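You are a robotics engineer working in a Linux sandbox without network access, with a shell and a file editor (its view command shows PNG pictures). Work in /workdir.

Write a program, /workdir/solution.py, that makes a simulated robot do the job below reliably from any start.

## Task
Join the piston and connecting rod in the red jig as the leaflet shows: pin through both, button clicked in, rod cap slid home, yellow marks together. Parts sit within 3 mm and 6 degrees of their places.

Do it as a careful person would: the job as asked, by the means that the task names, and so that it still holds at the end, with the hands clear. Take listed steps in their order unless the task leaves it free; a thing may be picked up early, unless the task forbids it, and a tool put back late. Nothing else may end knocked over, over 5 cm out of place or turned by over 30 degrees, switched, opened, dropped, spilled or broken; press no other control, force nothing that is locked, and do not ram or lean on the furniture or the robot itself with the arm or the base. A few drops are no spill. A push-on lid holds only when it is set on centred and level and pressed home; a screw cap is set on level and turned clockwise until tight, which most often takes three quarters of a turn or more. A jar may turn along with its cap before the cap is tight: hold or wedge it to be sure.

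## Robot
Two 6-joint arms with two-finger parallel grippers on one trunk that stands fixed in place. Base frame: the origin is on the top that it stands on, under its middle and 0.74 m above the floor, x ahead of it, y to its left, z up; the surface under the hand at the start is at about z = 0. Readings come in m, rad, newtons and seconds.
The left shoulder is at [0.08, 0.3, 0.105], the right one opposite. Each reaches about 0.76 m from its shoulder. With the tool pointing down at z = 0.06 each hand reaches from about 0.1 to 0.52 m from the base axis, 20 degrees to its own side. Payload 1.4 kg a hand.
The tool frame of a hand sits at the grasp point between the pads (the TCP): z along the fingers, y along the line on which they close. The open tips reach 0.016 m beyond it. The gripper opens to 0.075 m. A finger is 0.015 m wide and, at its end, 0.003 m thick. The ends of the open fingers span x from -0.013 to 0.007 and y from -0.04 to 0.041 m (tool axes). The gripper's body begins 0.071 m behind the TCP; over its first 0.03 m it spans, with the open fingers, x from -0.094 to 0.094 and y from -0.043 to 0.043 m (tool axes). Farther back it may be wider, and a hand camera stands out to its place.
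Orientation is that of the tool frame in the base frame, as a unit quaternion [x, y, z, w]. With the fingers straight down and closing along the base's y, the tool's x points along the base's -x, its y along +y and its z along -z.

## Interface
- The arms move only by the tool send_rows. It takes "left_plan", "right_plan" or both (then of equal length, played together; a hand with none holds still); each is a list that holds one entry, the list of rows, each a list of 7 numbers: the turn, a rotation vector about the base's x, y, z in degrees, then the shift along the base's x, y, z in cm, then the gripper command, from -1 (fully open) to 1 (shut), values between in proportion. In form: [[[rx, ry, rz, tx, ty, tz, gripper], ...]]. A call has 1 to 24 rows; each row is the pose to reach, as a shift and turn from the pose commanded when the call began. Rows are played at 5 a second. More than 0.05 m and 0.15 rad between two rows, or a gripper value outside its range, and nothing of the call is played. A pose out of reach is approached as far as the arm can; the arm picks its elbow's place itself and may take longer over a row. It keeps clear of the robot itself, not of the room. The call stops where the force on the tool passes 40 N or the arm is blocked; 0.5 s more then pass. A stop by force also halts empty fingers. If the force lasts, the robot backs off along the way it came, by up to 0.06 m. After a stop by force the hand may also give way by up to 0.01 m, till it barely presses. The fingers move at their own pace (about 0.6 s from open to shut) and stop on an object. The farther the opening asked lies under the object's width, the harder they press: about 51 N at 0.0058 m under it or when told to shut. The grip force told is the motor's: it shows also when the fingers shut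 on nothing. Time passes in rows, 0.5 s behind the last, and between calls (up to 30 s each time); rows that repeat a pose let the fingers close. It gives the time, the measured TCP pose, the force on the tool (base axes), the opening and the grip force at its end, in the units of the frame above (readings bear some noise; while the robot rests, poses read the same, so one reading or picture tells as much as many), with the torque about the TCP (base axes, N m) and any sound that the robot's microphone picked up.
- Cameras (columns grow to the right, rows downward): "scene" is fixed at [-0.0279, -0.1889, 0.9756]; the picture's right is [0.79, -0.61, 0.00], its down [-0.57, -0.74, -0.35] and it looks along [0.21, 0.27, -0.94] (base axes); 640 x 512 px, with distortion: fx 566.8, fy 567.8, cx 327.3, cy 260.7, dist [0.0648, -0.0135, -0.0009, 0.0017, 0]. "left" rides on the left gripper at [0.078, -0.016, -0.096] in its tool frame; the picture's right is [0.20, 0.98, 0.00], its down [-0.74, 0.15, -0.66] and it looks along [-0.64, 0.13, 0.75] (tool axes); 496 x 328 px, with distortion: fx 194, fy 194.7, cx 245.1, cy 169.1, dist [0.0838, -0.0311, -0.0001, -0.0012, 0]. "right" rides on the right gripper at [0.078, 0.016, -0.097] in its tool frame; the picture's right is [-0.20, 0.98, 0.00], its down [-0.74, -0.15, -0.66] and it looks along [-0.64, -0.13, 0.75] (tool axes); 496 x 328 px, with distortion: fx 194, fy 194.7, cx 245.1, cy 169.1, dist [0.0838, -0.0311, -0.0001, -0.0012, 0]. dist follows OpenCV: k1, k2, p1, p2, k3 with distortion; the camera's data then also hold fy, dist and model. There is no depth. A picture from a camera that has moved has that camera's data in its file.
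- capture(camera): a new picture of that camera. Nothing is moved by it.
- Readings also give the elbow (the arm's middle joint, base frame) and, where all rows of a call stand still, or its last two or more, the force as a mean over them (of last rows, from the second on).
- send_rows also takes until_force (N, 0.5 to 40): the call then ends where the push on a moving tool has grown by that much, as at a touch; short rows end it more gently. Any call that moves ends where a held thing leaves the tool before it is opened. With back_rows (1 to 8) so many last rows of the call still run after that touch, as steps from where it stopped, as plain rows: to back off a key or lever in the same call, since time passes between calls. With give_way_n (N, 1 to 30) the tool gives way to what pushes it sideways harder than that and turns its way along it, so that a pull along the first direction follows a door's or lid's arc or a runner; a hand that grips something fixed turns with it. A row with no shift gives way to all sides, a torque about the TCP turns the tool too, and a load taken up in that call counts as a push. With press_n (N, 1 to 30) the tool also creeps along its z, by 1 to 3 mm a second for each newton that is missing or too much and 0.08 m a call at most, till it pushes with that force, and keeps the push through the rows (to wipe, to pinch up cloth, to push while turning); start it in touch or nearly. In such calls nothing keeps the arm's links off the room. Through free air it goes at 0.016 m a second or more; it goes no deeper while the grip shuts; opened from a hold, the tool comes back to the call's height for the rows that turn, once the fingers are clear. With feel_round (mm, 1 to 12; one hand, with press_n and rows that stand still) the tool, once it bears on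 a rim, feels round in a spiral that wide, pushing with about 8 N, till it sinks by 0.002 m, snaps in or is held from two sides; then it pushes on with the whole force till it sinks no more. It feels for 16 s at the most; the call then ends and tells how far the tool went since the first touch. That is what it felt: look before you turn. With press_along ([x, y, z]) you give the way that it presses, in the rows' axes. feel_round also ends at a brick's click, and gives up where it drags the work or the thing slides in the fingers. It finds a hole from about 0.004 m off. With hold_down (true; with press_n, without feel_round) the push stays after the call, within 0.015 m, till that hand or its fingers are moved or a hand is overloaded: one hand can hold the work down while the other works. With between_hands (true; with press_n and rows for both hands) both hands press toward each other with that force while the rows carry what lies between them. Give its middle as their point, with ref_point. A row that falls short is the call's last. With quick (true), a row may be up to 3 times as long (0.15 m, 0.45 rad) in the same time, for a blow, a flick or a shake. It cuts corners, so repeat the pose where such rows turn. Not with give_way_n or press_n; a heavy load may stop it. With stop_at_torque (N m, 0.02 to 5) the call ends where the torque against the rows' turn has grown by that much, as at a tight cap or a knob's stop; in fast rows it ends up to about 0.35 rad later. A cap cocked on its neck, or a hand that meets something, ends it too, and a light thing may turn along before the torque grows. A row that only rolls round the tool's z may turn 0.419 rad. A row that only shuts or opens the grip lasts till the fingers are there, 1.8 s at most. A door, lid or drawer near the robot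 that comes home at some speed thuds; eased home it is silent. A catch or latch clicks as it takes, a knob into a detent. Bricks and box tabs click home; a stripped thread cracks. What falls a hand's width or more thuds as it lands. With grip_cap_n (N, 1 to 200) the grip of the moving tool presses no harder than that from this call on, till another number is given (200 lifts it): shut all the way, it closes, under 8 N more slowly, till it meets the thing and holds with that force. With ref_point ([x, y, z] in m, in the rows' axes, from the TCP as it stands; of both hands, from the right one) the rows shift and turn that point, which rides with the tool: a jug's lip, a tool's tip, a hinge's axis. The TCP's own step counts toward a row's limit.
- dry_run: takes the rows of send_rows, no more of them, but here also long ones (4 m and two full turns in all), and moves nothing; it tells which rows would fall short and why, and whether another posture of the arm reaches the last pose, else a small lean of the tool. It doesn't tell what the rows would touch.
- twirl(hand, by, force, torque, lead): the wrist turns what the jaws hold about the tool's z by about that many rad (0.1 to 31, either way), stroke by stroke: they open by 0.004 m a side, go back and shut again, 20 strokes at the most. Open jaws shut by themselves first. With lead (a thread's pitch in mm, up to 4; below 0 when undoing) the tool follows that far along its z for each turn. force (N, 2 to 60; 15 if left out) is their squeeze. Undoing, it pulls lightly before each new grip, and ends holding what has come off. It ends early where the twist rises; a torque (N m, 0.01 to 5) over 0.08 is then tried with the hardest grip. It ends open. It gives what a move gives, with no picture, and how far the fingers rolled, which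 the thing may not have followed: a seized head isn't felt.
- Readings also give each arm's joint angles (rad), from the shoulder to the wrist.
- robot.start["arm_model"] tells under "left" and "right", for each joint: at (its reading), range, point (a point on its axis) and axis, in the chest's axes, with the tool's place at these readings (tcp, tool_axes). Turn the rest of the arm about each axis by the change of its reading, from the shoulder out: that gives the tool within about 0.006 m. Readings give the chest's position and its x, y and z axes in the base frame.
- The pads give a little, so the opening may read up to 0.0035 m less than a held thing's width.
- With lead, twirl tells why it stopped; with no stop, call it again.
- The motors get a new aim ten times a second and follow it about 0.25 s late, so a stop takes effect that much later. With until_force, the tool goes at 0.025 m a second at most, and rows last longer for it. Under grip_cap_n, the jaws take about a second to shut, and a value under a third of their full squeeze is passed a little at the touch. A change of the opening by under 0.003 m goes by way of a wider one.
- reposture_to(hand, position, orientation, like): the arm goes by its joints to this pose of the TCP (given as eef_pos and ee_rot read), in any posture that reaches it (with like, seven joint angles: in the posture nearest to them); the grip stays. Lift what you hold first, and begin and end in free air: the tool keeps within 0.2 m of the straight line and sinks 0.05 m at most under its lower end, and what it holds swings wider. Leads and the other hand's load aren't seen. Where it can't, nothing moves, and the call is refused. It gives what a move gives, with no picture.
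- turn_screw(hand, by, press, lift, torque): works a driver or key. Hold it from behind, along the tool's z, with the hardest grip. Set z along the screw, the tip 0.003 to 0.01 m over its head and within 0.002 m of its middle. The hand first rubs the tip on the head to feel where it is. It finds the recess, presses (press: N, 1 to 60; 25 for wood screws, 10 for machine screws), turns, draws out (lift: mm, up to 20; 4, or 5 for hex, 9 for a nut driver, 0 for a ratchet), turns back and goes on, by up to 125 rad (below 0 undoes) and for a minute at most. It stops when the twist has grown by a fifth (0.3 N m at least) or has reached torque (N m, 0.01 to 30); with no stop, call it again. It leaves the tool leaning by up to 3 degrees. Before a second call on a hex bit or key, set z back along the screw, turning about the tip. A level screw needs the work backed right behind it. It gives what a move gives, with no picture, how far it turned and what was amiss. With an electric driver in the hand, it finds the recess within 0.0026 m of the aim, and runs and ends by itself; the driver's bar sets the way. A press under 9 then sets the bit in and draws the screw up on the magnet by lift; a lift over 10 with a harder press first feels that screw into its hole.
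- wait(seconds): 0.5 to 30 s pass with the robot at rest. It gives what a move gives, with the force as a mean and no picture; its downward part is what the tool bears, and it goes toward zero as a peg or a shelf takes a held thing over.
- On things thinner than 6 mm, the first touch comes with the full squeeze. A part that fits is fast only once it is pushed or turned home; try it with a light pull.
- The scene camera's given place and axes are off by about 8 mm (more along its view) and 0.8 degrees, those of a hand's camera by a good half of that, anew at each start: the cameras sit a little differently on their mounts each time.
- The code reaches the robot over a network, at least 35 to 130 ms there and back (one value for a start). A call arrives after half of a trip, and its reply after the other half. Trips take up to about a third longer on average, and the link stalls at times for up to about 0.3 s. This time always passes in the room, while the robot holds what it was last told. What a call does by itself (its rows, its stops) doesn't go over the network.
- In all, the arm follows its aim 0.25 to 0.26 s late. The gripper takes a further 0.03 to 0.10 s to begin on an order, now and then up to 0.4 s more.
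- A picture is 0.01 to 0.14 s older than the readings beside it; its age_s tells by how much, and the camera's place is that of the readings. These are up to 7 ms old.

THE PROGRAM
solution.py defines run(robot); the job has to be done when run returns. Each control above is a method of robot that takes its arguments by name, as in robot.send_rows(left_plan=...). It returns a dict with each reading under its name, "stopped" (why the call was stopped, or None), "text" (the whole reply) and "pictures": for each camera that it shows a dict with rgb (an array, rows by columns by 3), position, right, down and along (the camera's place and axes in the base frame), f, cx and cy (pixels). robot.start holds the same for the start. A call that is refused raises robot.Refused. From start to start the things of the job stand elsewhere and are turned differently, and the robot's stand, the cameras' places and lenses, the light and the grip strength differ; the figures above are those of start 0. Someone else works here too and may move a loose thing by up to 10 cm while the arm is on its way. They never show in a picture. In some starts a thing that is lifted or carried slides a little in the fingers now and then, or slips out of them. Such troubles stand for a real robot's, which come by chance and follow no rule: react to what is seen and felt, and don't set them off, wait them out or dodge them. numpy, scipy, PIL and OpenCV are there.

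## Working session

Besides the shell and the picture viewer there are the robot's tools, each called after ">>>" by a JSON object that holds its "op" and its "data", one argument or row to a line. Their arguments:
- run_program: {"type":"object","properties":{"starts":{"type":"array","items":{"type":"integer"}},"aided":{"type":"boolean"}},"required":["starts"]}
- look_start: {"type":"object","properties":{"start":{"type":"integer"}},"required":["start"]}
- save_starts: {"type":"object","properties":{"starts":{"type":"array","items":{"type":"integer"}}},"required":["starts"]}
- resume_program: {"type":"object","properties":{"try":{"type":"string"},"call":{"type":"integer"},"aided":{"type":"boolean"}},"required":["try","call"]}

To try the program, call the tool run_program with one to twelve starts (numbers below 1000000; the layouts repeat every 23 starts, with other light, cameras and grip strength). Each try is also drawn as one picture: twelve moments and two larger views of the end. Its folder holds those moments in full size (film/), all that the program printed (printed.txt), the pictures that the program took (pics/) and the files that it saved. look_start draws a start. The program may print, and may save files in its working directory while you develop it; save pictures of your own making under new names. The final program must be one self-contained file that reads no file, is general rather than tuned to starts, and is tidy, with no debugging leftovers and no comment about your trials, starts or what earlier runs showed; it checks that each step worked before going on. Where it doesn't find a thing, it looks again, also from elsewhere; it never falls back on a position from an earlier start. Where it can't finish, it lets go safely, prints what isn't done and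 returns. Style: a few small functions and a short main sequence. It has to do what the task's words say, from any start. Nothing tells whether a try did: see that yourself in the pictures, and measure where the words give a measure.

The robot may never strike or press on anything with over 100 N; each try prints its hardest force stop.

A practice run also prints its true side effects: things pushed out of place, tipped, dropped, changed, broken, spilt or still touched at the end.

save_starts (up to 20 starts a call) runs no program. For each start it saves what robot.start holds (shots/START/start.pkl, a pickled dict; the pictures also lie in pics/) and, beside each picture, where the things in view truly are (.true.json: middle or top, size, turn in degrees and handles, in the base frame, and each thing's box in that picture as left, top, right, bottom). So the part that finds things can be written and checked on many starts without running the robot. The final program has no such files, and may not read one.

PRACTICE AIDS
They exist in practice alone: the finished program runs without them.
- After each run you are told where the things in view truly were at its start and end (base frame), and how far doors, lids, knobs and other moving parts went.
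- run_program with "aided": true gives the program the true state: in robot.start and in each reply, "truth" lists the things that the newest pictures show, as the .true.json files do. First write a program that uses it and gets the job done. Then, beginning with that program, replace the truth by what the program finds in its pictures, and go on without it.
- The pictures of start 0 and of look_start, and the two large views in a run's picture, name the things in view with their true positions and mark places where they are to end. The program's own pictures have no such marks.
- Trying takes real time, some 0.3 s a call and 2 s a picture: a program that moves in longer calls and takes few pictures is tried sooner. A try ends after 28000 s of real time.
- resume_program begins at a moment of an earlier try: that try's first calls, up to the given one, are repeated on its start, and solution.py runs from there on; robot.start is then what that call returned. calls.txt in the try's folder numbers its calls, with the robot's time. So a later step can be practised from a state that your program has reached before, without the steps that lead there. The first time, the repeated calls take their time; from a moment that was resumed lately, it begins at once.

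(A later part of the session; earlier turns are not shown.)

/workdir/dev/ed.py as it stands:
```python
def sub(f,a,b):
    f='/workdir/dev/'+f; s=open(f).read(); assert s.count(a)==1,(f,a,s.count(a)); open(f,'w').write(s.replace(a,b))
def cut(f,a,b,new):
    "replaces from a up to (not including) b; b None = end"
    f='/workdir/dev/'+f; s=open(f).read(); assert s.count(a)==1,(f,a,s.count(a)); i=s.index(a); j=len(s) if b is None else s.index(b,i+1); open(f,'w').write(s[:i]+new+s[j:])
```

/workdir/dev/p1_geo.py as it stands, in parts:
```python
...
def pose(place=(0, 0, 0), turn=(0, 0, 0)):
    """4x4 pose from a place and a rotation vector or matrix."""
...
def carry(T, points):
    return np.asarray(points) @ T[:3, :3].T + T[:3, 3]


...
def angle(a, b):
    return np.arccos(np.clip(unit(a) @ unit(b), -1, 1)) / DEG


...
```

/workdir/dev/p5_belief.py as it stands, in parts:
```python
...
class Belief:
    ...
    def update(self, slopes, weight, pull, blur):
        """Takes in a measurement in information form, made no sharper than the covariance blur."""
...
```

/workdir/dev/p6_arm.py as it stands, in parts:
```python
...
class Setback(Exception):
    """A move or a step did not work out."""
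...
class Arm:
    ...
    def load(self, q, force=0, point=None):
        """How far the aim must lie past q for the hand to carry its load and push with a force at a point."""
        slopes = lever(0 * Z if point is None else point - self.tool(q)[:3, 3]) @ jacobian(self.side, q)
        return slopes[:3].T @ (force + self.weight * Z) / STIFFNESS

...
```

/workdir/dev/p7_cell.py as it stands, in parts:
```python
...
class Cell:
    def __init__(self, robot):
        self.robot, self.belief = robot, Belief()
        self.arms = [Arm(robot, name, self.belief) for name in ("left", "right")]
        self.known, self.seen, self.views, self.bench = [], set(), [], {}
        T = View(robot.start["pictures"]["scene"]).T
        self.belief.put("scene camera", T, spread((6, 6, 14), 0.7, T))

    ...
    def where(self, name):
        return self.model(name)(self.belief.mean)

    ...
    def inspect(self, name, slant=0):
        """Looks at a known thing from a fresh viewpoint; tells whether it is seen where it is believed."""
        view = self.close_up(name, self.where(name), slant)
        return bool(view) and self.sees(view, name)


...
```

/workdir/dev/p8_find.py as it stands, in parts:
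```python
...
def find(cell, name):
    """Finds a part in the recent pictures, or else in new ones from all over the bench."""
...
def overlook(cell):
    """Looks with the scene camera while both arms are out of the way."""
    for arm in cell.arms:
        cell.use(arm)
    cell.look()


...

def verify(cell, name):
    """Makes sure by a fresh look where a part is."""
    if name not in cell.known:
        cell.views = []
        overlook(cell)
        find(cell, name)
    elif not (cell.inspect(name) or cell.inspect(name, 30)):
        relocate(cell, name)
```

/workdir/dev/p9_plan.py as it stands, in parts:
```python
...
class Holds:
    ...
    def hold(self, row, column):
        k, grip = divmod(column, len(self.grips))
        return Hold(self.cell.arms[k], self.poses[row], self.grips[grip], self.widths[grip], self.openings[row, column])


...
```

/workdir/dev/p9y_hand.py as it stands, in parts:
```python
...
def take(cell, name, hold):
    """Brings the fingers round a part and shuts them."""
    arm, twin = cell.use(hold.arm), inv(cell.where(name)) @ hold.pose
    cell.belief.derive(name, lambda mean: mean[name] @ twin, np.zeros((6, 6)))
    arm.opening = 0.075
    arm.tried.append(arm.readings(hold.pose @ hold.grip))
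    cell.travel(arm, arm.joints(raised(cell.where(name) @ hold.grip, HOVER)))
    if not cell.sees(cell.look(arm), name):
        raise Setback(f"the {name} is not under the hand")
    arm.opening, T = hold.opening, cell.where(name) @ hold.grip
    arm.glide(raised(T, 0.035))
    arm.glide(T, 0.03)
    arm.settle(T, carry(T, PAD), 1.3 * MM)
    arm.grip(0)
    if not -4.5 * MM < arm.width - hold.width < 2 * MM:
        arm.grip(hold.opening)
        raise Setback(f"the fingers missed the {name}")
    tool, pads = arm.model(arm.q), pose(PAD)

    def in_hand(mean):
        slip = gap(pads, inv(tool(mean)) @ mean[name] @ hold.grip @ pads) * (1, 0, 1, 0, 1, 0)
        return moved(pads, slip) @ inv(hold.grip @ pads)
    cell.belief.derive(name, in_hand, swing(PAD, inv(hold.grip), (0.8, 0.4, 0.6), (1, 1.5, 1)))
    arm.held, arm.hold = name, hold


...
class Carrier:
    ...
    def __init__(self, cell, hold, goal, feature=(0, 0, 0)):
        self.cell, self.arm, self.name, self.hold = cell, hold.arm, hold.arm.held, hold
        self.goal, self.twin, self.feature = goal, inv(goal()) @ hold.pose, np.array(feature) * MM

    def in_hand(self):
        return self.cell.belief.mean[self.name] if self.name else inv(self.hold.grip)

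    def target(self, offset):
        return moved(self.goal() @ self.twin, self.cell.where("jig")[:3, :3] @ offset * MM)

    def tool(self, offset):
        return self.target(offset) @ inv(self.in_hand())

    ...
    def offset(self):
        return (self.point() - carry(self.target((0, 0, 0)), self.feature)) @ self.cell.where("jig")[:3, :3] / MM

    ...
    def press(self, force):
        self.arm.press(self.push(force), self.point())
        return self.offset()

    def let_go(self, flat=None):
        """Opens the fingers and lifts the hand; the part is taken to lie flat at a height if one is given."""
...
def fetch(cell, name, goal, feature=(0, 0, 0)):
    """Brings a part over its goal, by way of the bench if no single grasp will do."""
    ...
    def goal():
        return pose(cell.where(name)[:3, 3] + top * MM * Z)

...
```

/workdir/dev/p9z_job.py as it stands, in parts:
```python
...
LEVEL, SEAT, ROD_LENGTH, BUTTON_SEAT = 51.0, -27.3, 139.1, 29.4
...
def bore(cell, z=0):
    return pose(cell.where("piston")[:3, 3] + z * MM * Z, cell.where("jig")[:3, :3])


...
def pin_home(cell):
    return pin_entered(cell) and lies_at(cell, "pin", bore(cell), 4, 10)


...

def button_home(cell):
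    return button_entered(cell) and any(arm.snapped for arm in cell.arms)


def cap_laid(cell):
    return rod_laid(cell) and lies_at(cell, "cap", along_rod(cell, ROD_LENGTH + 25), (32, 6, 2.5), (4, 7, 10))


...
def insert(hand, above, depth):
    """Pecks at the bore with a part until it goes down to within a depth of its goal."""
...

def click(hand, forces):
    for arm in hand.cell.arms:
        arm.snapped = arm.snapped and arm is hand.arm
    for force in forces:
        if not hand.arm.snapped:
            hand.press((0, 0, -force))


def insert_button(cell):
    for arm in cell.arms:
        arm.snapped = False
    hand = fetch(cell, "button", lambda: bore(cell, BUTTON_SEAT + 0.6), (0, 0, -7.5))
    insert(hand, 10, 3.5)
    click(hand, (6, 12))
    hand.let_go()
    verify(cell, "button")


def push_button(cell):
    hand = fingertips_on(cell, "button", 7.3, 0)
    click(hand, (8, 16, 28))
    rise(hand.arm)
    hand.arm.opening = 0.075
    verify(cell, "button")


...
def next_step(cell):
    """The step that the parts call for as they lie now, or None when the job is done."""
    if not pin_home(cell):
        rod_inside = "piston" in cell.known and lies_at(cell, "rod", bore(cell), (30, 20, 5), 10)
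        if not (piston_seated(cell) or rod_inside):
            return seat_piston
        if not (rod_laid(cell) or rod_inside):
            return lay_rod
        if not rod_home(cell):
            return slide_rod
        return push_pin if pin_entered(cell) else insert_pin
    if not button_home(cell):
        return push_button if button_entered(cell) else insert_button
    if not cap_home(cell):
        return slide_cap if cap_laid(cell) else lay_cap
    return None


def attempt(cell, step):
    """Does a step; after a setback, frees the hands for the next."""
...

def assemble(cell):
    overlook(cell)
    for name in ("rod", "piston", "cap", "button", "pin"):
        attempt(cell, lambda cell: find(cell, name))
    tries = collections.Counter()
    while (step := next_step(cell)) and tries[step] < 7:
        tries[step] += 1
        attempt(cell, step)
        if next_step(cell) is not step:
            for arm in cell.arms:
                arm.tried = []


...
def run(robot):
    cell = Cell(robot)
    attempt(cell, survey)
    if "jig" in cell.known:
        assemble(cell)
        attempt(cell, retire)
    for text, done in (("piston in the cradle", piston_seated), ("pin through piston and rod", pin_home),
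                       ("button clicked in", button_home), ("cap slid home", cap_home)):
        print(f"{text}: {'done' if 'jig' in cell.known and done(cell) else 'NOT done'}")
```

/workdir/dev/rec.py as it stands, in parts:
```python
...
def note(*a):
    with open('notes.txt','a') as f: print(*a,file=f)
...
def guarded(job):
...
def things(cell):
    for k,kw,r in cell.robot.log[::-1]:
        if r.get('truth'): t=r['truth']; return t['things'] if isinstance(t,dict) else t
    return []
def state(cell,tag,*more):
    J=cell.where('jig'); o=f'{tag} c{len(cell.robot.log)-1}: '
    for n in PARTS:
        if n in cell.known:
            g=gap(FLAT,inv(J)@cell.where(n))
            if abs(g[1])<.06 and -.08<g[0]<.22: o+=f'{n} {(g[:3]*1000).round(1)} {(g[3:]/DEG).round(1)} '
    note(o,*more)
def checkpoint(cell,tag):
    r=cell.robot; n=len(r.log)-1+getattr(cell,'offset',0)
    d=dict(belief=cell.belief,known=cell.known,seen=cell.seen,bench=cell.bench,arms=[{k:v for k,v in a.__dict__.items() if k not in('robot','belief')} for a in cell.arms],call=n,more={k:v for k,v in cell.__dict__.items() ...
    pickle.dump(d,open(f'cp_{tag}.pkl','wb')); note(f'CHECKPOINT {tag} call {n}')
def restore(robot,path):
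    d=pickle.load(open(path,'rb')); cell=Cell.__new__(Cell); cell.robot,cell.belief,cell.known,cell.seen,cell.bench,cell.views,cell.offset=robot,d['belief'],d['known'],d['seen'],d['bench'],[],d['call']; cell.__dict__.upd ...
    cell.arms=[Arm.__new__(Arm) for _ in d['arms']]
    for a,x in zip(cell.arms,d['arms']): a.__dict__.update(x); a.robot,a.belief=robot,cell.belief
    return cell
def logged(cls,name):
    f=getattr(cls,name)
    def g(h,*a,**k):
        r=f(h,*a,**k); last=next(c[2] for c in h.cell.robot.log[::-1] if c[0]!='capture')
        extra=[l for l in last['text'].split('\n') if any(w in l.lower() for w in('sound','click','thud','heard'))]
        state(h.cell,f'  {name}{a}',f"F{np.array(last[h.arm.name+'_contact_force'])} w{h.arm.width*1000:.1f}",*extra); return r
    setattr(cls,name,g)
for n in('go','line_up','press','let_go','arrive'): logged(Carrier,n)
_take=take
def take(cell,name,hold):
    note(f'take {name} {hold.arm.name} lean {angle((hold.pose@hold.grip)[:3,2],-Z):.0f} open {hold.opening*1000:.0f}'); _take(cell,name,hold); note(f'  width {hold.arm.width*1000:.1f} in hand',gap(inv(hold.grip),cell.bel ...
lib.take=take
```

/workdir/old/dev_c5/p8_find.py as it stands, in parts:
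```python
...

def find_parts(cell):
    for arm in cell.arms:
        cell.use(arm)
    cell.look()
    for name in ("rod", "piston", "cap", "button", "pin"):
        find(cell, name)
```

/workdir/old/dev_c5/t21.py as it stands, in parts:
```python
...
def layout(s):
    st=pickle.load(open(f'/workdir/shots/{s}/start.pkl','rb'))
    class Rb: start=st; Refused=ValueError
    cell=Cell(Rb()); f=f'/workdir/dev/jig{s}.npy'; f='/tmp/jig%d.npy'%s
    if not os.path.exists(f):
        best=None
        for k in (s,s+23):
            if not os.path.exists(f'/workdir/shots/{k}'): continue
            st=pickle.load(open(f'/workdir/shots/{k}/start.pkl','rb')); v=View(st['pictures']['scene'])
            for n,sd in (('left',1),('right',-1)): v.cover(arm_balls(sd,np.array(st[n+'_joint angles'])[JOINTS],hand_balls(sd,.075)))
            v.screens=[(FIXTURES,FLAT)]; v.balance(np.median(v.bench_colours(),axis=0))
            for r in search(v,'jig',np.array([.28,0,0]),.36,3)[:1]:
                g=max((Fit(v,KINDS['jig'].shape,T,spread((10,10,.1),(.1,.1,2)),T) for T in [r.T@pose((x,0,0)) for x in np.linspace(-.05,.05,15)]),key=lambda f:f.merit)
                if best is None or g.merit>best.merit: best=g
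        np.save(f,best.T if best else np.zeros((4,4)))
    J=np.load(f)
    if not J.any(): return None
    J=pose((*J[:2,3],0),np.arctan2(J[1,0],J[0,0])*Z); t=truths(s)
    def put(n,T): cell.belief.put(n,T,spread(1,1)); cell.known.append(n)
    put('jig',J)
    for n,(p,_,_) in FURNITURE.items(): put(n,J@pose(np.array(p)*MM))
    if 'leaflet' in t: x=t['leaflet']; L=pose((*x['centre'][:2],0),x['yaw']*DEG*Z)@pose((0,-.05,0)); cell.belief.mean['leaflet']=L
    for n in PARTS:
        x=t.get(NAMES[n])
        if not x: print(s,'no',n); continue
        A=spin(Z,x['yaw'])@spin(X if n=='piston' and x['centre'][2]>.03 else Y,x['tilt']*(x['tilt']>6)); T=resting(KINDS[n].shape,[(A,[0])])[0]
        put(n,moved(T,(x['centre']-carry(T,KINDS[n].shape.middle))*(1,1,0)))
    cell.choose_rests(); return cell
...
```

```bash
cd /workdir/dev; export OMP_NUM_THREADS=1; python - <<'EOF'
from ed import *
cut('p9z_job.py','def button_home(','def cap_laid(','')
cut('p9z_job.py','def click(','def push_button(','''def click(hand, forces):
    """Presses ever harder until the button is heard to snap in."""
    for force in forces:
        if not hand.arm.snapped:
            hand.press((0, 0, -force))
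    hand.cell.clicked = hand.arm.snapped


def insert_button(cell):
    hand = fetch(cell, "button", lambda: bore(cell, BUTTON_SEAT + 0.6), (0, 0, -7.5))
    insert(hand, 10, 3.5)
    click(hand, (6, 12))
    hand.let_go()
    verify(cell, "button")


''')
sub('p9z_job.py','    if not button_home(cell):\n','    if not cell.clicked:\n')
sub('p9z_job.py','    if not pin_home(cell):\n','    if not (pin_home(cell) or cell.clicked):\n')
sub('p9z_job.py','("button clicked in", button_home)','("button clicked in", lambda cell: cell.clicked)')
sub('p9z_job.py','''def assemble(cell):
    overlook(cell)
    for name in ("rod", "piston", "cap", "button", "pin"):
        attempt(cell, lambda cell: find(cell, name))
    tries''','''def find_parts(cell):
    overlook(cell)
    for name in ("rod", "piston", "cap", "button", "pin"):
        with contextlib.suppress(Setback):
            find(cell, name)


def assemble(cell):
    tries''')
sub('p9z_job.py','        assemble(cell)\n','        attempt(cell, find_parts)\n        assemble(cell)\n')
sub('p7_cell.py','self.known, self.seen, self.views, self.bench = [], set(), [], {}','self.known, self.seen, self.views, self.bench, self.clicked = [], set(), [], {}, False')
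sub('p9y_hand.py','''        self.goal, self.twin, self.feature = goal, inv(goal()) @ hold.pose, np.array(feature) * MM
''','''        self.goal, self.twin, self.feature = goal, inv(goal()) @ hold.pose, np.array(feature) * MM
        self.arm.snapped = False
''')
sub('p9y_hand.py','''name):
        raise Setback(f"the {name} is not under''','''name):
        verify(cell, name)
        raise Setback(f"the {name} is not under''')
sub('p8_find.py','''    if name not in cell.known:
        cell.views = []
        overlook(cell)
        find(cell, name)
    elif not (cell.inspect(name) or cell.inspect(name, 30)):
''','''    if name not in cell.belief.mean:
        find(cell, name)
    elif not (name in cell.known and (cell.inspect(name) or cell.inspect(name, 30))):
''')
cut('rec.py','def checkpoint(',None,'''def checkpoint(cell,tag):
    r=cell.robot; n=len(r.log)-1+getattr(cell,'offset',0)
    d=dict(belief=cell.belief,known=cell.known,seen=cell.seen,bench=cell.bench,arms=[{k:(None if k=='hold' else v) for k,v in a.__dict__.items() if k not in('robot','belief')} for a in cell.arms],call=n,more={k:v for k,v in cell.__dict__.items() if k in('clicked',)})
    pickle.dump(d,open(f'cp_{n}.pkl','wb')); return n
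def restore(robot,path):
    d=pickle.load(open(path,'rb')); cell=Cell.__new__(Cell); cell.robot,cell.belief,cell.known,cell.seen,cell.bench,cell.views,cell.offset=robot,d['belief'],d['known'],d['seen'],d['bench'],[],d['call']; cell.__dict__.update(d['more'])
    cell.arms=[Arm.__new__(Arm) for _ in d['arms']]
    for a,x in zip(cell.arms,d['arms']): a.__dict__.update(x); a.robot,a.belief=robot,cell.belief
    return cell
def now(cell): return len(cell.robot.log)-1
def logged(cls,name):
    f=getattr(cls,name)
    def g(h,*a,**k):
        r=f(h,*a,**k); last=next(c[2] for c in h.cell.robot.log[::-1] if c[0]!='capture')
        o=h.offset() if name!='let_go' else np.zeros(3); e=gap(FLAT,inv(h.cell.where('jig'))@pose(turn=(h.arm.tool()@h.in_hand()@inv(h.target((0,0,0))))[:3,:3])@h.cell.where('jig'))[3:]/DEG*(name!='let_go')
        note(f"  {name}{str(a).replace(' ','').replace('np.float64','')[:44]} c{now(h.cell)} at {o.round(1)} {e.round(1)} F{np.array(last[h.arm.name+'_contact_force'])} w{h.arm.width*1000:.1f}",'SNAP'*h.arm.snapped); return r
    setattr(cls,name,g)
for n in('go','line_up','press','let_go','arrive'): logged(Carrier,n)
def wrap(name,before=None,after=None):
    f=getattr(lib,name)
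    def g(*a,**k):
        if before: before(*a,**k)
        r=f(*a,**k)
        if after: after(r,*a,**k)
        return r
    g.__name__=name; setattr(lib,name,g)
TN={'piston':'piston','rod':'connecting rod','pin':'gudgeon pin','button':'pin button','cap':'rod cap'}
def true_of(cell,n): return next((t for t in things(cell) if t['name']==TN[n]),None)
def versus(cell,n,T=None):
    t=true_of(cell,n); T=cell.where(n) if T is None else T; m=carry(T,KINDS[n].shape.middle)
    return f"{n} {m.round(3)} tilt {angle(T[:3,2],Z):.0f}"+(f" | true off {((m-t['centre'])*1000).round()} tilt {t['tilt']}" if t else '')
wrap('take',lambda cell,name,hold:note(f'take {name} {hold.arm.name} lean {angle((hold.pose@hold.grip)[:3,2],-Z):.0f} open {hold.opening*1000:.0f} c{now(cell)}',versus(cell,name)),
     lambda r,cell,name,hold:note(f'  width {hold.arm.width*1000:.1f} in hand',(gap(inv(hold.grip),cell.belief.mean[name])*1000).round(1)))
wrap('confirm',None,lambda r,cell,name,T:note(f'confirm {r} c{now(cell)}',versus(cell,name,None if r else T)))
wrap('relocate',lambda cell,name:note(f'relocate {name} c{now(cell)}'))
wrap('set_down',lambda cell,hold:note(f'set_down lean {angle((hold.pose@hold.grip)[:3,2],-Z):.0f} at {hold.pose[:3,3].round(3)} tilt {angle(hold.pose[:3,2],Z):.0f}'))
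def judged(cell):
    t={n:true_of(cell,n) for n in PARTS}
    return ' '.join(f"{n[:3]}{((np.array(x['centre'])-t['piston']['centre'])@cell.where('jig')[:3,:3]*1000).round()}t{x['tilt']}" for n,x in t.items() if x and t['piston'] and n!='piston' and x['centre'][2]>.04)
wrap('attempt',lambda cell,step:note(f'STEP {step.__name__} call {checkpoint(cell,step.__name__)}'),lambda r,cell,step:'jig' in cell.known and state(cell,'after',judged(cell)))
def _print(*a):
    note('PRINT',*a)
    if 'done' not in a[0] or 'NOT' in a[0]: print(*a)
lib.print=_print
''')
EOF
cat > ../solution.py <<'EOF'
import sys; sys.path.insert(0,'/workdir/dev')
from rec import *
run=guarded(lib.run)
EOF
python -c "import rec" && sed -i 's/resting(KINDS\[n\].shape,\[(A,\[0\])\])/resting(KINDS[n].shape,[A])/' t21.py && timeout 300 python t21.py 0 6 12 14
```

```text
0:  | pis L10/10 (0s) | rod L0/0 (0s) | pin L20/20o12 (0s) | but L10/10o7 (3s) | cap R0/0 (0s)
6:  | pis L0/0 (0s) | rod L10/10 (0s) | pin R30/30o12 (0s) | but R30/30 (0s) | cap R0/0 (0s)
12:  | pis L10/10 L10/10 (0s) | rod L10/10 (0s) | pin R30/30o12 (0s) | but L20/20 (0s) | cap R0/0 (0s)
14:  | pis L0/0 L10/10 (0s) | rod L10/10 (0s) | pin L20/20o12 (0s) | but L20/20 (1s) | cap R0/0 (0s)
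```

>>> {"op": "run_program", "data": {
  "starts": [0,3,6,11,12,14],
  "aided": true
}}

```text
start 0: the program ran to its end; ended at 965 s after 375 calls; force stops 0; side effects: none; picture: runs/018_start0/film.png
truly, at the start (base frame, m): piston middle [0.299, 0.383, 0.038], turned -102.0 degrees; connecting rod middle [0.324, 0.192, 0.01], turned -76.0 degrees; gudgeon pin middle [0.293, -0.118, 0.024], turned 116.0 degrees; rod cap middle [0.263, -0.201, 0.01], turned -110.0 degrees; pin button middle [0.273, -0.024, 0.008], turned 71.0 degrees; rod nut carton middle [0.563, -0.349, 0.027], turned -88.0 degrees; leaflet middle [0.531, 0.108, 0.133], turned -88.0 degrees; rod nut carton middle [0.574, -0.437, 0.027], turned -87.0 degrees; rod nut carton middle [0.558, -0.525, 0.027], turned -86.0 degrees; scraper ring carton middle [0.573, 0.539, 0.04], turned -96.0 degrees; scraper ring carton middle [0.573, 0.632, 0.04], turned -86.0 degrees
truly, at the end (base frame, m): piston middle [0.205, 0.19, 0.052], turned -90.0 degrees; connecting rod middle [0.205, 0.107, 0.051], turned -90.0 degrees; rod cap middle [0.205, 0.031, 0.052], turned -91.0 degrees; pin button middle [0.205, 0.186, 0.083], turned -19.0 degrees; rod nut carton middle [0.563, -0.349, 0.027], turned -88.0 degrees; rod nut carton middle [0.574, -0.437, 0.027], turned -87.0 degrees; rod nut carton middle [0.558, -0.525, 0.027], turned -86.0 degrees
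Setback: the pin is not under the hand.
Setback: the pin is not under the hand.
Setback: the right arm was held up: stopped in row 9 (right hand): the held thing left the tool; the commanded pose is now the measured one.
To report: the cap slipped from the fingers and was dropped.
Setback: the cap does not sit in the fingers as it should.

start 3: the program ran to its end; ended at 733 s after 292 calls; force stops 0; side effects: none; picture: runs/018_start3/film.png
truly, at the start (base frame, m): piston middle [0.247, 0.175, 0.038], turned -84.0 degrees; connecting rod middle [0.385, 0.109, 0.01], turned 78.0 degrees; gudgeon pin middle [0.305, -0.389, 0.024], turned -126.0 degrees; rod cap middle [0.114, -0.124, 0.01], turned -121.0 degrees; pin button middle [0.362, -0.178, 0.008], turned -139.0 degrees; scraper ring carton middle [0.623, 0.439, 0.04], turned -96.0 degrees; rod nut carton middle [0.613, -0.449, 0.027], turned -88.0 degrees; leaflet middle [0.593, 0.052, 0.133], turned -91.0 degrees; scraper ring carton middle [0.623, 0.532, 0.04], turned -86.0 degrees; rod nut carton middle [0.624, -0.537, 0.027], turned -87.0 degrees; rod nut carton middle [0.608, -0.625, 0.027], turned -86.0 degrees; scraper ring carton middle [0.62, 0.625, 0.04], turned -87.0 degrees
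truly, at the end (base frame, m): piston middle [0.255, 0.09, 0.052], turned -90.0 degrees; connecting rod middle [0.255, 0.008, 0.051], turned -90.0 degrees; rod cap middle [0.255, -0.068, 0.052], turned -90.0 degrees; pin button middle [0.255, 0.086, 0.083], turned -91.0 degrees

start 6: the program ran to its end; ended at 2322 s after 824 calls; force stops 0; side effects: none; picture: runs/018_start6/film.png
truly, at the start (base frame, m): piston middle [0.172, 0.234, 0.038], turned -154.0 degrees; connecting rod middle [0.373, 0.087, 0.01], turned -72.0 degrees; gudgeon pin middle [0.377, -0.376, 0.024], turned 36.0 degrees; rod cap middle [0.121, -0.076, 0.01], turned 22.0 degrees; pin button middle [0.346, -0.284, 0.008], turned 151.0 degrees; rod nut carton middle [0.613, -0.399, 0.027], turned -88.0 degrees; leaflet middle [0.576, 0.075, 0.133], turned -83.0 degrees; scraper ring carton middle [0.623, 0.489, 0.04], turned -96.0 degrees; rod nut carton middle [0.624, -0.487, 0.027], turned -87.0 degrees; rod nut carton middle [0.608, -0.575, 0.027], turned -86.0 degrees; scraper ring carton middle [0.623, 0.582, 0.04], turned -86.0 degrees; scraper ring carton middle [0.62, 0.675, 0.04], turned -87.0 degrees
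truly, at the end (base frame, m): piston middle [0.255, 0.14, 0.052], turned -90.0 degrees; connecting rod middle [0.255, 0.057, 0.051], turned -90.0 degrees; rod cap middle [0.255, -0.018, 0.052], turned -90.0 degrees; pin button middle [0.255, 0.136, 0.083], turned 2.0 degrees
Setback: the fingers missed the rod.
Setback: the fingers missed the rod.
Setback: the rod is not under the hand.
Setback: the pin is not under the hand.
Setback: the pin is not under the hand.
Setback: the button is not under the hand.
Setback: the cap does not sit in the fingers as it should.
Setback: the cap does not sit in the fingers as it should.
Setback: the cap does not sit in the fingers as it should.
Setback: the cap does not sit in the fingers as it should.
Setback: the cap does not sit in the fingers as it should.
Setback: the cap does not sit in the fingers as it should.

start 11: the program ran to its end; ended at 841 s after 303 calls; force stops 0; side effects: none; picture: runs/018_start11/film.png
truly, at the start (base frame, m): piston middle [0.346, 0.329, 0.038], turned 162.0 degrees; connecting rod middle [0.356, -0.082, 0.01], turned -93.0 degrees; gudgeon pin middle [0.345, -0.258, 0.024], turned 27.0 degrees; rod cap middle [0.21, -0.209, 0.01], turned 148.0 degrees; pin button middle [0.435, -0.164, 0.008], turned 75.0 degrees; scraper ring carton middle [0.623, 0.439, 0.04], turned -96.0 degrees; rod nut carton middle [0.613, -0.449, 0.027], turned -88.0 degrees; leaflet middle [0.583, -0.005, 0.133], turned -86.0 degrees; rod nut carton middle [0.624, -0.537, 0.027], turned -87.0 degrees; rod nut carton middle [0.608, -0.625, 0.027], turned -86.0 degrees; scraper ring carton middle [0.62, 0.625, 0.04], turned -87.0 degrees
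truly, at the end (base frame, m): piston middle [0.255, 0.09, 0.052], turned -90.0 degrees; connecting rod middle [0.255, 0.008, 0.051], turned -90.0 degrees; rod cap middle [0.255, -0.07, 0.052], turned -92.0 degrees; pin button middle [0.255, 0.086, 0.083], turned 165.0 degrees

start 12: the program ran to its end; ended at 885 s after 345 calls; force stops 0; side effects: none; picture: runs/018_start12/film.png
truly, at the start (base frame, m): piston middle [0.402, 0.256, 0.038], turned 36.0 degrees; connecting rod middle [0.378, 0.017, 0.01], turned -88.0 degrees; gudgeon pin middle [0.304, -0.181, 0.024], turned 15.0 degrees; rod cap middle [0.399, -0.152, 0.01], turned -28.0 degrees; pin button middle [0.25, -0.15, 0.008], turned -148.0 degrees; rod nut carton middle [0.613, -0.399, 0.027], turned -88.0 degrees; scraper ring carton middle [0.623, 0.489, 0.04], turned -96.0 degrees; leaflet middle [0.588, 0.014, 0.133], turned -86.0 degrees; rod nut carton middle [0.608, -0.575, 0.027], turned -86.0 degrees; scraper ring carton middle [0.623, 0.582, 0.04], turned -86.0 degrees; scraper ring carton middle [0.62, 0.675, 0.04], turned -87.0 degrees
truly, at the end (base frame, m): piston middle [0.255, 0.14, 0.052], turned -90.0 degrees; connecting rod middle [0.255, 0.058, 0.051], turned -90.0 degrees; rod cap middle [0.255, -0.019, 0.052], turned -91.0 degrees; pin button middle [0.255, 0.136, 0.083], turned -177.0 degrees

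start 14: the program ran to its end; ended at 939 s after 357 calls; force stops 0; side effects: none; picture: runs/018_start14/film.png
truly, at the start (base frame, m): piston middle [0.303, 0.415, 0.038], turned 168.0 degrees; connecting rod middle [0.347, 0.22, 0.01], turned -83.0 degrees; gudgeon pin middle [0.361, -0.081, 0.024], turned 155.0 degrees; rod cap middle [0.396, -0.258, 0.01], turned 11.0 degrees; pin button middle [0.176, 0.007, 0.008], turned -175.0 degrees; rod nut carton middle [0.613, -0.399, 0.027], turned -88.0 degrees; leaflet middle [0.577, -0.069, 0.133], turned -87.0 degrees; scraper ring carton middle [0.623, 0.489, 0.04], turned -96.0 degrees; rod nut carton middle [0.608, -0.575, 0.027], turned -86.0 degrees; scraper ring carton middle [0.623, 0.582, 0.04], turned -86.0 degrees; scraper ring carton middle [0.62, 0.675, 0.04], turned -87.0 degrees
truly, at the end (base frame, m): piston middle [0.255, 0.14, 0.052], turned -90.0 degrees; connecting rod middle [0.255, 0.057, 0.051], turned -90.0 degrees; rod cap middle [0.255, -0.018, 0.052], turned -90.0 degrees; pin button middle [0.255, 0.136, 0.083], turned -104.0 degrees
Setback: the fingers missed the rod.
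Setback: the cap does not sit in the fingers as it should.
Setback: the cap does not sit in the fingers as it should.
```

```bash
cd /workdir/runs; for s in 0 3 6 11 12 14; do echo "== $s"; grep -E "^(STEP|PRINT|wall)" 018_start$s/notes.txt | sed 's/STEP //; s/ call /@/; s/PRINT Setback: /!!/' | grep -v "PRINT.*: done" | cut -c1-60 | tr '\n' ' '; echo; grep "^after" 018_start$s/notes.txt | tail -1 | cut -c1-420; done
```

```text
== 0
survey@0 find_parts@18 seat_piston@44 seat_piston@84 lay_rod@114 slide_rod@141 insert_pin@167 !!the pin is not under the hand. insert_pin@177 !!the pin is not under the hand. insert_pin@198 insert_button@239 push_button@268 lay_cap@278 !!the right arm was held up: stopped in row 9 (right hand):  PRINT To report: the cap slipped from the fingers and was dr lay_cap@301 !!the cap does not sit in the fingers as it should. lay_cap@326 slide_cap@353 retire@374 wall 1721 cpu 246 robot {'start': (1, 0), 'send_rows': (271, 
after c375: piston [-27.7  -0.3  51.9] [-0.2 -0.1 -0.1] rod [-26.4  -0.2  51.6] [-0.1  0.2 -0.1] pin [-27.7  -0.3  51.9] [-0.2 -0.1 -0.1] button [-26.7  -0.5  82.2] [-0.  -0.1 -0.5] cap [112.6  -0.1  51.5] [ 0.1  0.3 -0.3]  rod[83. -1. -1.]t0 pin[ 4. -0. -1.]t0 but[ 4. -0. 31.]t0 cap[159.  -2.  -0.]t0
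== 3
survey@0 find_parts@17 seat_piston@42 seat_piston@80 lay_rod@116 slide_rod@140 insert_pin@176 insert_button@202 push_button@232 lay_cap@246 slide_cap@270 retire@291 wall 1399 cpu 174 robot {'start': (1, 0), 'send_rows': (212, 
after c292: piston [-27.6  -0.4  51.5] [-0.   0.1 -0.2] rod [-26.4  -0.5  51.3] [0.2 0.1 0.1] pin [-27.6  -0.4  51.5] [-0.   0.1 -0.2] button [-26.5  -0.4  81.5] [ 0.3 -0.1 -0.5] cap [112.1   0.1  51.4] [0.1 0.1 0.3]  rod[82.  1. -1.]t0 pin[ 4.  0. -1.]t0 but[ 4. -0. 31.]t0 cap[158.   2.  -0.]t0
== 6
survey@0 find_parts@20 seat_piston@154 lay_rod@188 lay_rod@211 !!the fingers missed the rod. lay_rod@226 lay_rod@249 lay_rod@279 slide_rod@302 !!the fingers missed the rod. slide_rod@313 !!the rod is not under the hand. slide_rod@321 insert_pin@351 !!the pin is not under the hand. insert_pin@441 !!the pin is not under the hand. insert_pin@455 insert_button@484 !!the button is not under the hand. insert_button@497 push_button@546 lay_cap@556 !!the cap does not sit in the fingers as it should. lay_cap@585 !!the cap does not sit in the fingers as it should. lay_cap@617 !!the cap does not sit in the fingers as it should. lay_cap@644 !!the cap does not sit in the fingers as it should. lay_cap@675 !!the cap does not sit in the fingers as it should. lay_cap@732 !!the cap does not sit in the fingers as it should. lay_cap@763 slide_cap@789 retire@822 wall 3586 cpu 600 robot {'send_rows': (589, 2561), 'start':  
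after c824: piston [-27.9   0.3  51.2] [-0.2  0.3 -0.8] rod [-26.    0.3  50.5] [ 0.  -0.2 -0.3] pin [-27.6   0.1  51. ] [-0.6 -0.2 -0.9] button [-26.3  -0.   82.2] [  1.6  -0.2 179.5] cap [113.5   0.1  47.8] [ 0.1  0.5 -0.1]  rod[83.  1. -2.]t0 pin[ 4.  0. -1.]t0 but[ 4.  0. 31.]t0 cap[158.   1.  -1.]t0
== 11
survey@0 find_parts@17 seat_piston@74 lay_rod@109 slide_rod@133 insert_pin@159 insert_button@184 push_button@213 lay_cap@226 slide_cap@277 retire@302 wall 1498 cpu 219 robot {'start': (1, 0), 'capture': (82, 13 
after c303: piston [-27.5   0.   51.5] [ 0.  -0.1 -0.1] rod [-26.5   0.1  51.2] [ 0.3  0.  -0.1] pin [-27.5   0.   51.5] [ 0.  -0.1 -0.1] button [-26.4   0.1  82.7] [ 0.2 -0.2 -0. ] cap [113.7   0.4  51.3] [ 0.3  0.3 -2.2]  rod[82.  2. -1.]t0 pin[ 4.  0. -1.]t0 but[ 4. -0. 31.]t0 cap[160.   3.   0.]t0
== 12
survey@0 find_parts@18 seat_piston@46 seat_piston@103 lay_rod@135 slide_rod@156 insert_pin@181 insert_button@217 push_button@245 lay_cap@254 slide_cap@278 lay_cap@303 slide_cap@322 retire@344 wall 1555 cpu 211 robot {'capture': (92, 146), 'send_rows':  
after c345: piston [-28.1  -0.1  51.6] [-0.1  0.3 -0.2] rod [-26.6  -0.1  51.1] [-0.   0.   0.1] pin [-27.8  -0.3  51.7] [-0.6  0.1 -0.2] button [-26.9   0.   81.7] [  -0.    -0.1 -179.3] cap [112.4   0.1  51.3] [ 0.1  0.2 -0.2]  rod[82. -1. -1.]t0 pin[ 4. -0. -1.]t0 but[ 4. -0. 31.]t0 cap[159.  -2.   0.]t0
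== 14
survey@0 find_parts@20 seat_piston@50 lay_rod@105 slide_rod@130 !!the fingers missed the rod. slide_rod@144 insert_pin@172 insert_button@197 push_button@236 lay_cap@246 !!the cap does not sit in the fingers as it should. lay_cap@281 !!the cap does not sit in the fingers as it should. lay_cap@309 slide_cap@329 retire@356 wall 1702 cpu 260 robot {'capture': (92, 151), 'start': (1,  
after c357: piston [-27.7  -0.2  51.3] [-0.3  0.5 -0.2] rod [-26.4  -0.1  50.5] [-0.  -0.2 -0. ] pin [-27.5  -0.2  51.4] [0.3 0.1 0.1] button [-26.3  -0.2  82.5] [  -0.7   -0.2 -179.9] cap [112.5   0.4  49.5] [-0.1  0.3  0.3]  rod[83. -1. -1.]t0 pin[ 4. -0. -1.]t0 but[ 4.  0. 31.]t0 cap[158.  -2.  -1.]t0
```

View /workdir/runs/018_start0/film.png

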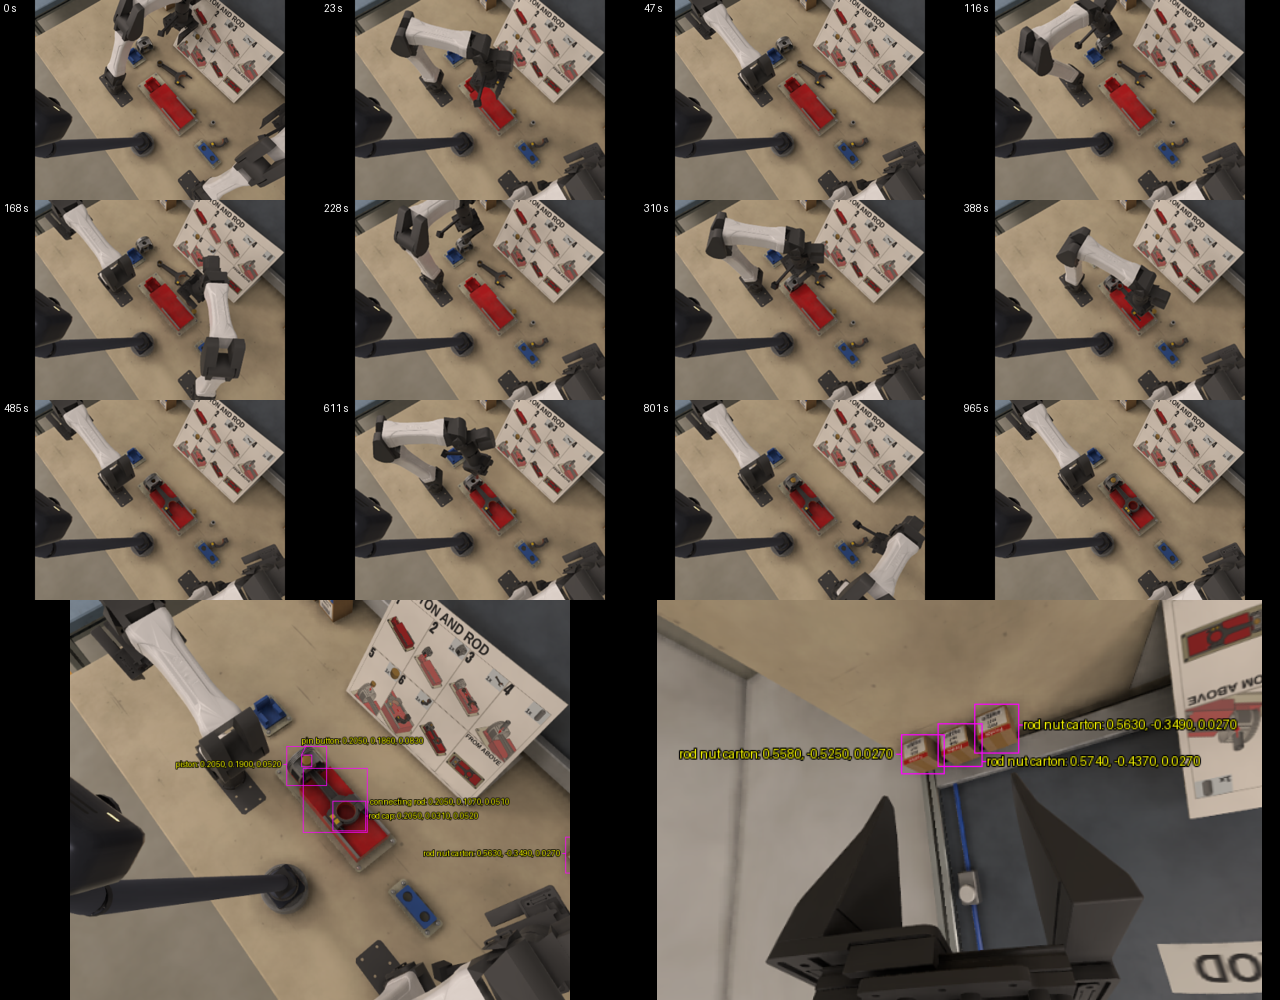

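```bash
cd /workdir/runs; cat > /workdir/dev/seg.sh <<'EOF'
#!/bin/bash
# seg.sh run from to : notes between two STEP call numbers
awk -v a=$2 -v b=$3 '/^STEP/{n=$NF} n>=a && n<b' /workdir/runs/$1/notes.txt | sed -E 's/ (crad|sock|leaf|fing)=[^ ]*//g; s/  +/ /g; s/\[ /[/g; s/ \]/]/g; s/^look [0-9]+ /look /' | cut -c1-${4:-170}
EOF
chmod +x /workdir/dev/seg.sh; S=/workdir/dev/seg.sh; $S 018_start0 44 114 | grep -E "^(STEP|after|take| let_go)"; $S 018_start3 42 116 | grep -E "^(STEP|after|take| let_go)"; $S 018_start12 46 135 | grep -E "^(STEP|after|take| let_go)";  $S 018_start0 167 239 | grep -vE "^after| go\(" ; $S 018_start0 278 353 | grep -vE "^after| go\("
```

```text
STEP seat_piston call 44
take piston left lean 10 open 62 c48 piston [0.29 0.385 0.038] tilt 1 | true off [-9. 2. -0.] tilt 1
 let_go(0.051000000000000004,) c74 at [0. 0. 0.] [-0. 0. -0.] F[-2.7 3.7 -3.4] w61.8 
after c84: piston [-20.3 -0.4 59.5] [0. 6.8 -0.1] 
STEP seat_piston call 84
take piston left lean 12 open 62 c87 piston [0.196 0.183 0.059] tilt 7 | true off [-9. 1. -0.] tilt 7
 let_go(0.051000000000000004,) c109 at [0. 0. 0.] [-0. 0. 0.] F[-4.1 1.7 -5.3] w61.6 
after c114: piston [-27.8 0.2 52.3] [-0.3 -0. -0.2] 
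STEP seat_piston call 42
take piston left lean 10 open 62 c45 piston [0.256 0.173 0.038] tilt 2 | true off [9. -2. -0.] tilt 1
 let_go(0.051000000000000004,) c69 at [0. 0. 0.] [-0. -0. -0.] F[0.4 0.5 -4.1] w61.7 
after c80: piston [-20.9 0.3 58.5] [0.9 7. 0.1] 
STEP seat_piston call 80
take piston left lean 22 open 62 c85 piston [0.263 0.08 0.058] tilt 7 | true off [8. -2. -1.] tilt 7
 let_go(0.051000000000000004,) c111 at [0. 0. 0.] [-0. -0. -0.] F[-0.3 0.3 -5.1] w61.7 
after c116: piston [-27.4 -0.1 51.8] [0.2 0.2 -0.3] 
STEP seat_piston call 46
take piston left lean 9 open 62 c50 piston [0.399 0.259 0.036] tilt 1 | true off [-3. 3. -2.] tilt 1
 let_go() c65 at [0. 0. 0.] [-0. 0. -0.] F[0.1 -0.3 -3.7] w61.7 
take piston left lean 10 open 62 c69 piston [0.36 0.325 0.037] tilt 1 | true off [-5. 2. -1.] tilt 1
 let_go(0.051000000000000004,) c93 at [0. 0. 0.] [-0. 0. -0.] F[0. -0.1 -4.2] w61.7 
after c103: piston [-19.8 0.2 58.2] [0.6 8.6 -0.] 
STEP seat_piston call 103
take piston left lean 13 open 62 c105 piston [0.253 0.133 0.058] tilt 9 | true off [-2. 1. -1.] tilt 8
 let_go(0.051000000000000004,) c130 at [0. 0. 0.] [-0. 0. -0.] F[0.3 0.5 -4.7] w61.7 
after c135: piston [-27. -0. 51.6] [0.1 0.7 -0.1] 
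STEP insert_pin call 167
look left c169 jig=0.55/0.3/1 cap=0.57/1.0/1 butt=0.64/0.8/0 pin=0.46/1.0/1
take pin left lean 20 open 37 c169 pin [0.288 -0.116 0.024] tilt 0 | true off [-5. 2. -0.] tilt 0
look left c171 cap=0.52/1.0/1 pin=0.40/1.0/2
look left c173 jig=0.52/0.4/0 rod=0.31/0.2/1 cap=0.55/0.3/0 butt=0.75/0.9/1 pin=0.44/1.0/1
look right c177 jig=0.57/0.7/0 rod=0.40/0.8/3 butt=0.65/1.0/0 pin=0.62/1.0/1 pist=0.62/0.3/0
PRINT Setback: the pin is not under the hand.
STEP insert_pin call 177
look right c180 cap=0.51/0.9/2 pin=0.57/1.0/1
take pin left lean 20 open 37 c180 pin [0.288 -0.116 0.023] tilt 0 | true off [-5. 2. -1.] tilt 0
look left c185 cap=0.58/1.0/1 pin=0.37/1.0/1
look left c187 jig=0.49/0.4/1 rod=0.42/0.5/1 cap=0.53/1.0/0 butt=0.64/1.0/0 pin=0.42/1.0/1
look left c189 jig=0.68/0.3/1 cap=0.51/1.0/0 butt=0.71/0.8/1 pin=0.41/1.0/1
relocate pin c189
look left c191 jig=0.59/0.3/1 cap=0.57/1.0/1 butt=0.61/1.0/0
look left c193 cap=0.56/0.8/1
look right c198 jig=0.57/0.5/1 rod=0.40/0.2/0 cap=0.67/0.3/0 butt=0.76/0.9/0
confirm True c198 pin [0.287 -0.117 0.024] tilt 0 | true off [-6. 1. -0.] tilt 0
PRINT Setback: the pin is not under the hand.
STEP insert_pin call 198
look right c200 jig=0.54/0.4/0 cap=0.47/0.5/0 butt=0.72/0.9/0 pin=0.44/1.0/1
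look right c202 jig=0.71/0.6/0 rod=0.46/0.7/1 cap=0.44/0.4/0 butt=0.57/1.0/0 pist=0.59/0.2/0 pin=0.65/1.0/2
take pin left lean 20 open 37 c202 pin [0.287 -0.117 0.024] tilt 0 | true off [-6. 1. -0.] tilt 0
look left c207 cap=0.51/0.7/1 butt=0.74/0.4/1 pin=0.50/1.0/2
 width 17.8 in hand [-0.7 0. -1. 0. -10.6 0.]
look left c213 cap=0.52/0.9/2 butt=0.72/0.4/0 pin=0.62/0.7/1
look left c216 jig=0.46/0.5/0 rod=0.43/0.7/0 cap=0.44/0.5/1 pist=0.38/0.9/0 pin=0.62/0.7/1
 arrive() c216 at [0.4 -0.1 51.8] [0.5 -0.5 -0.1] F[0.7 -3.3 2.] w17.8 
look left c218 jig=0.46/0.5/1 rod=0.45/0.6/1 cap=0.51/0.3/1 pist=0.43/0.9/0 pin=0.59/0.7/0
 line_up((0,0,28),) c222 at [-1. 0.6 28.3] [0.5 0.1 -0.1] F[2.5 1.2 -0.8] w17.8 
look left c225 jig=0.43/0.5/4 rod=0.45/0.6/1 pist=0.40/0.9/1 pin=0.55/0.7/0
 line_up((0,0,28),) c228 at [-0.2 0.1 28.2] [-0.5 0.5 0.] F[1. 2.9 -1.5] w17.8 
 press((0,0,-6),) c231 at [5.5 2.2 6.8] [1.7 -2.1 -0.3] F[-1.1 -0.8 -0.3] w17.8 
 let_go() c233 at [0. 0. 0.] [-0. 0. -0.] F[-4. 0.7 -5.1] w30.8 
look left c236 rod=0.46/0.3/2 butt=0.60/0.3/1 pist=0.49/1.0/1
look left c239 jig=0.50/0.6/1 rod=0.47/0.6/1 pist=0.45/0.9/3
STEP lay_cap call 278
look left c280 jig=0.57/0.3/0 cap=0.43/1.0/1
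take cap right lean 1 open 29 c280 cap [0.258 -0.2 0.008] tilt 1 | true off [-5. 1. -2.] tilt 0
look right c284 cap=0.52/1.0/3
 width 11.3 in hand [0.4 0. 1.9 0. -3.6 0.]
PRINT Setback: the right arm was held up: stopped in row 9 (right hand): the held thing left the tool; the commanded pose is now the measured one.
PRINT To report: the cap slipped from the fingers and was dropped.
relocate cap c295
look right c297
look right c299
look right c301 cap=0.55/1.0/5
STEP lay_cap call 301
look right c303 jig=0.62/0.7/1 rod=0.41/0.5/1 cap=0.60/1.0/2
take cap right lean 10 open 29 c303 cap [0.259 -0.197 0.007] tilt 0 | true off [-6. 2. -3.] tilt 0
look right c306 cap=0.61/1.0/2
 width 11.9 in hand [0. 0. -1.2 0. -0.7 0.]
look right c311 cap=0.17/0.7/13
look right c313 jig=0.66/0.5/2 rod=0.56/0.8/2 cap=0.17/0.7/13
 arrive() c313 at [-2.9 1.2 49.5] [-0.1 0.3 -0.3] F[-2.2 -6.7 -4.1] w11.6 
PRINT Setback: the cap does not sit in the fingers as it should.
set_down lean 10 at [0.264 -0.182 0.007] tilt 0
look right c316 jig=0.65/0.4/4 rod=0.53/0.8/0 butt=0.81/0.2/0 pist=0.60/0.3/1 cap=0.17/0.7/14
look right c318 cap=0.18/0.7/15
 arrive() c318 at [-1.4 -0.1 48.4] [-0.1 -0. 0.2] F[-0.3 2. 2.7] w11.6 
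 let_go() c322 at [0. 0. 0.] [-0. 0. 0.] F[-0.3 1.7 -3.9] w28.6 
relocate cap c322
look right c324
look right c326 jig=0.74/0.4/1
confirm True c326 cap [0.262 -0.199 0.007] tilt 1 | true off [-5. 1. -3.] tilt 0
STEP lay_cap call 326
look right c329 jig=0.70/0.3/0 cap=0.43/1.0/4
take cap right lean 20 open 22 c329 cap [0.261 -0.198 0.007] tilt 1 | true off [-6. 2. -3.] tilt 0
look right c331 cap=0.48/1.0/2
 width 12.4 in hand [-8.7 0. 7.8 0. -55.2 0.]
look right c340 cap=0.55/0.5/6
look right c342 jig=0.72/0.6/2 rod=0.38/0.8/1 butt=0.67/0.5/1 pist=0.62/0.5/0 cap=0.61/0.5/1
 arrive() c342 at [3.9 -4.7 44.] [1.4 -0.8 1.5] F[0.5 -6. -4.2] w11.9 
look right c344 jig=0.80/0.5/1 rod=0.39/0.7/1 cap=0.60/0.5/0
 line_up((0,0,14),1.2) c347 at [-0.1 0.1 13.7] [1. -0.1 0.1] F[-0.9 -1.2 -1.8] w11.9 
 let_go(0.051000000000000004,) c350 at [0. 0. 0.] [0. 0. 0.] F[-0.5 0.9 -4.4] w22.7 
look right c353 jig=0.72/0.5/1 rod=0.50/0.8/1 cap=0.52/0.9/5
```

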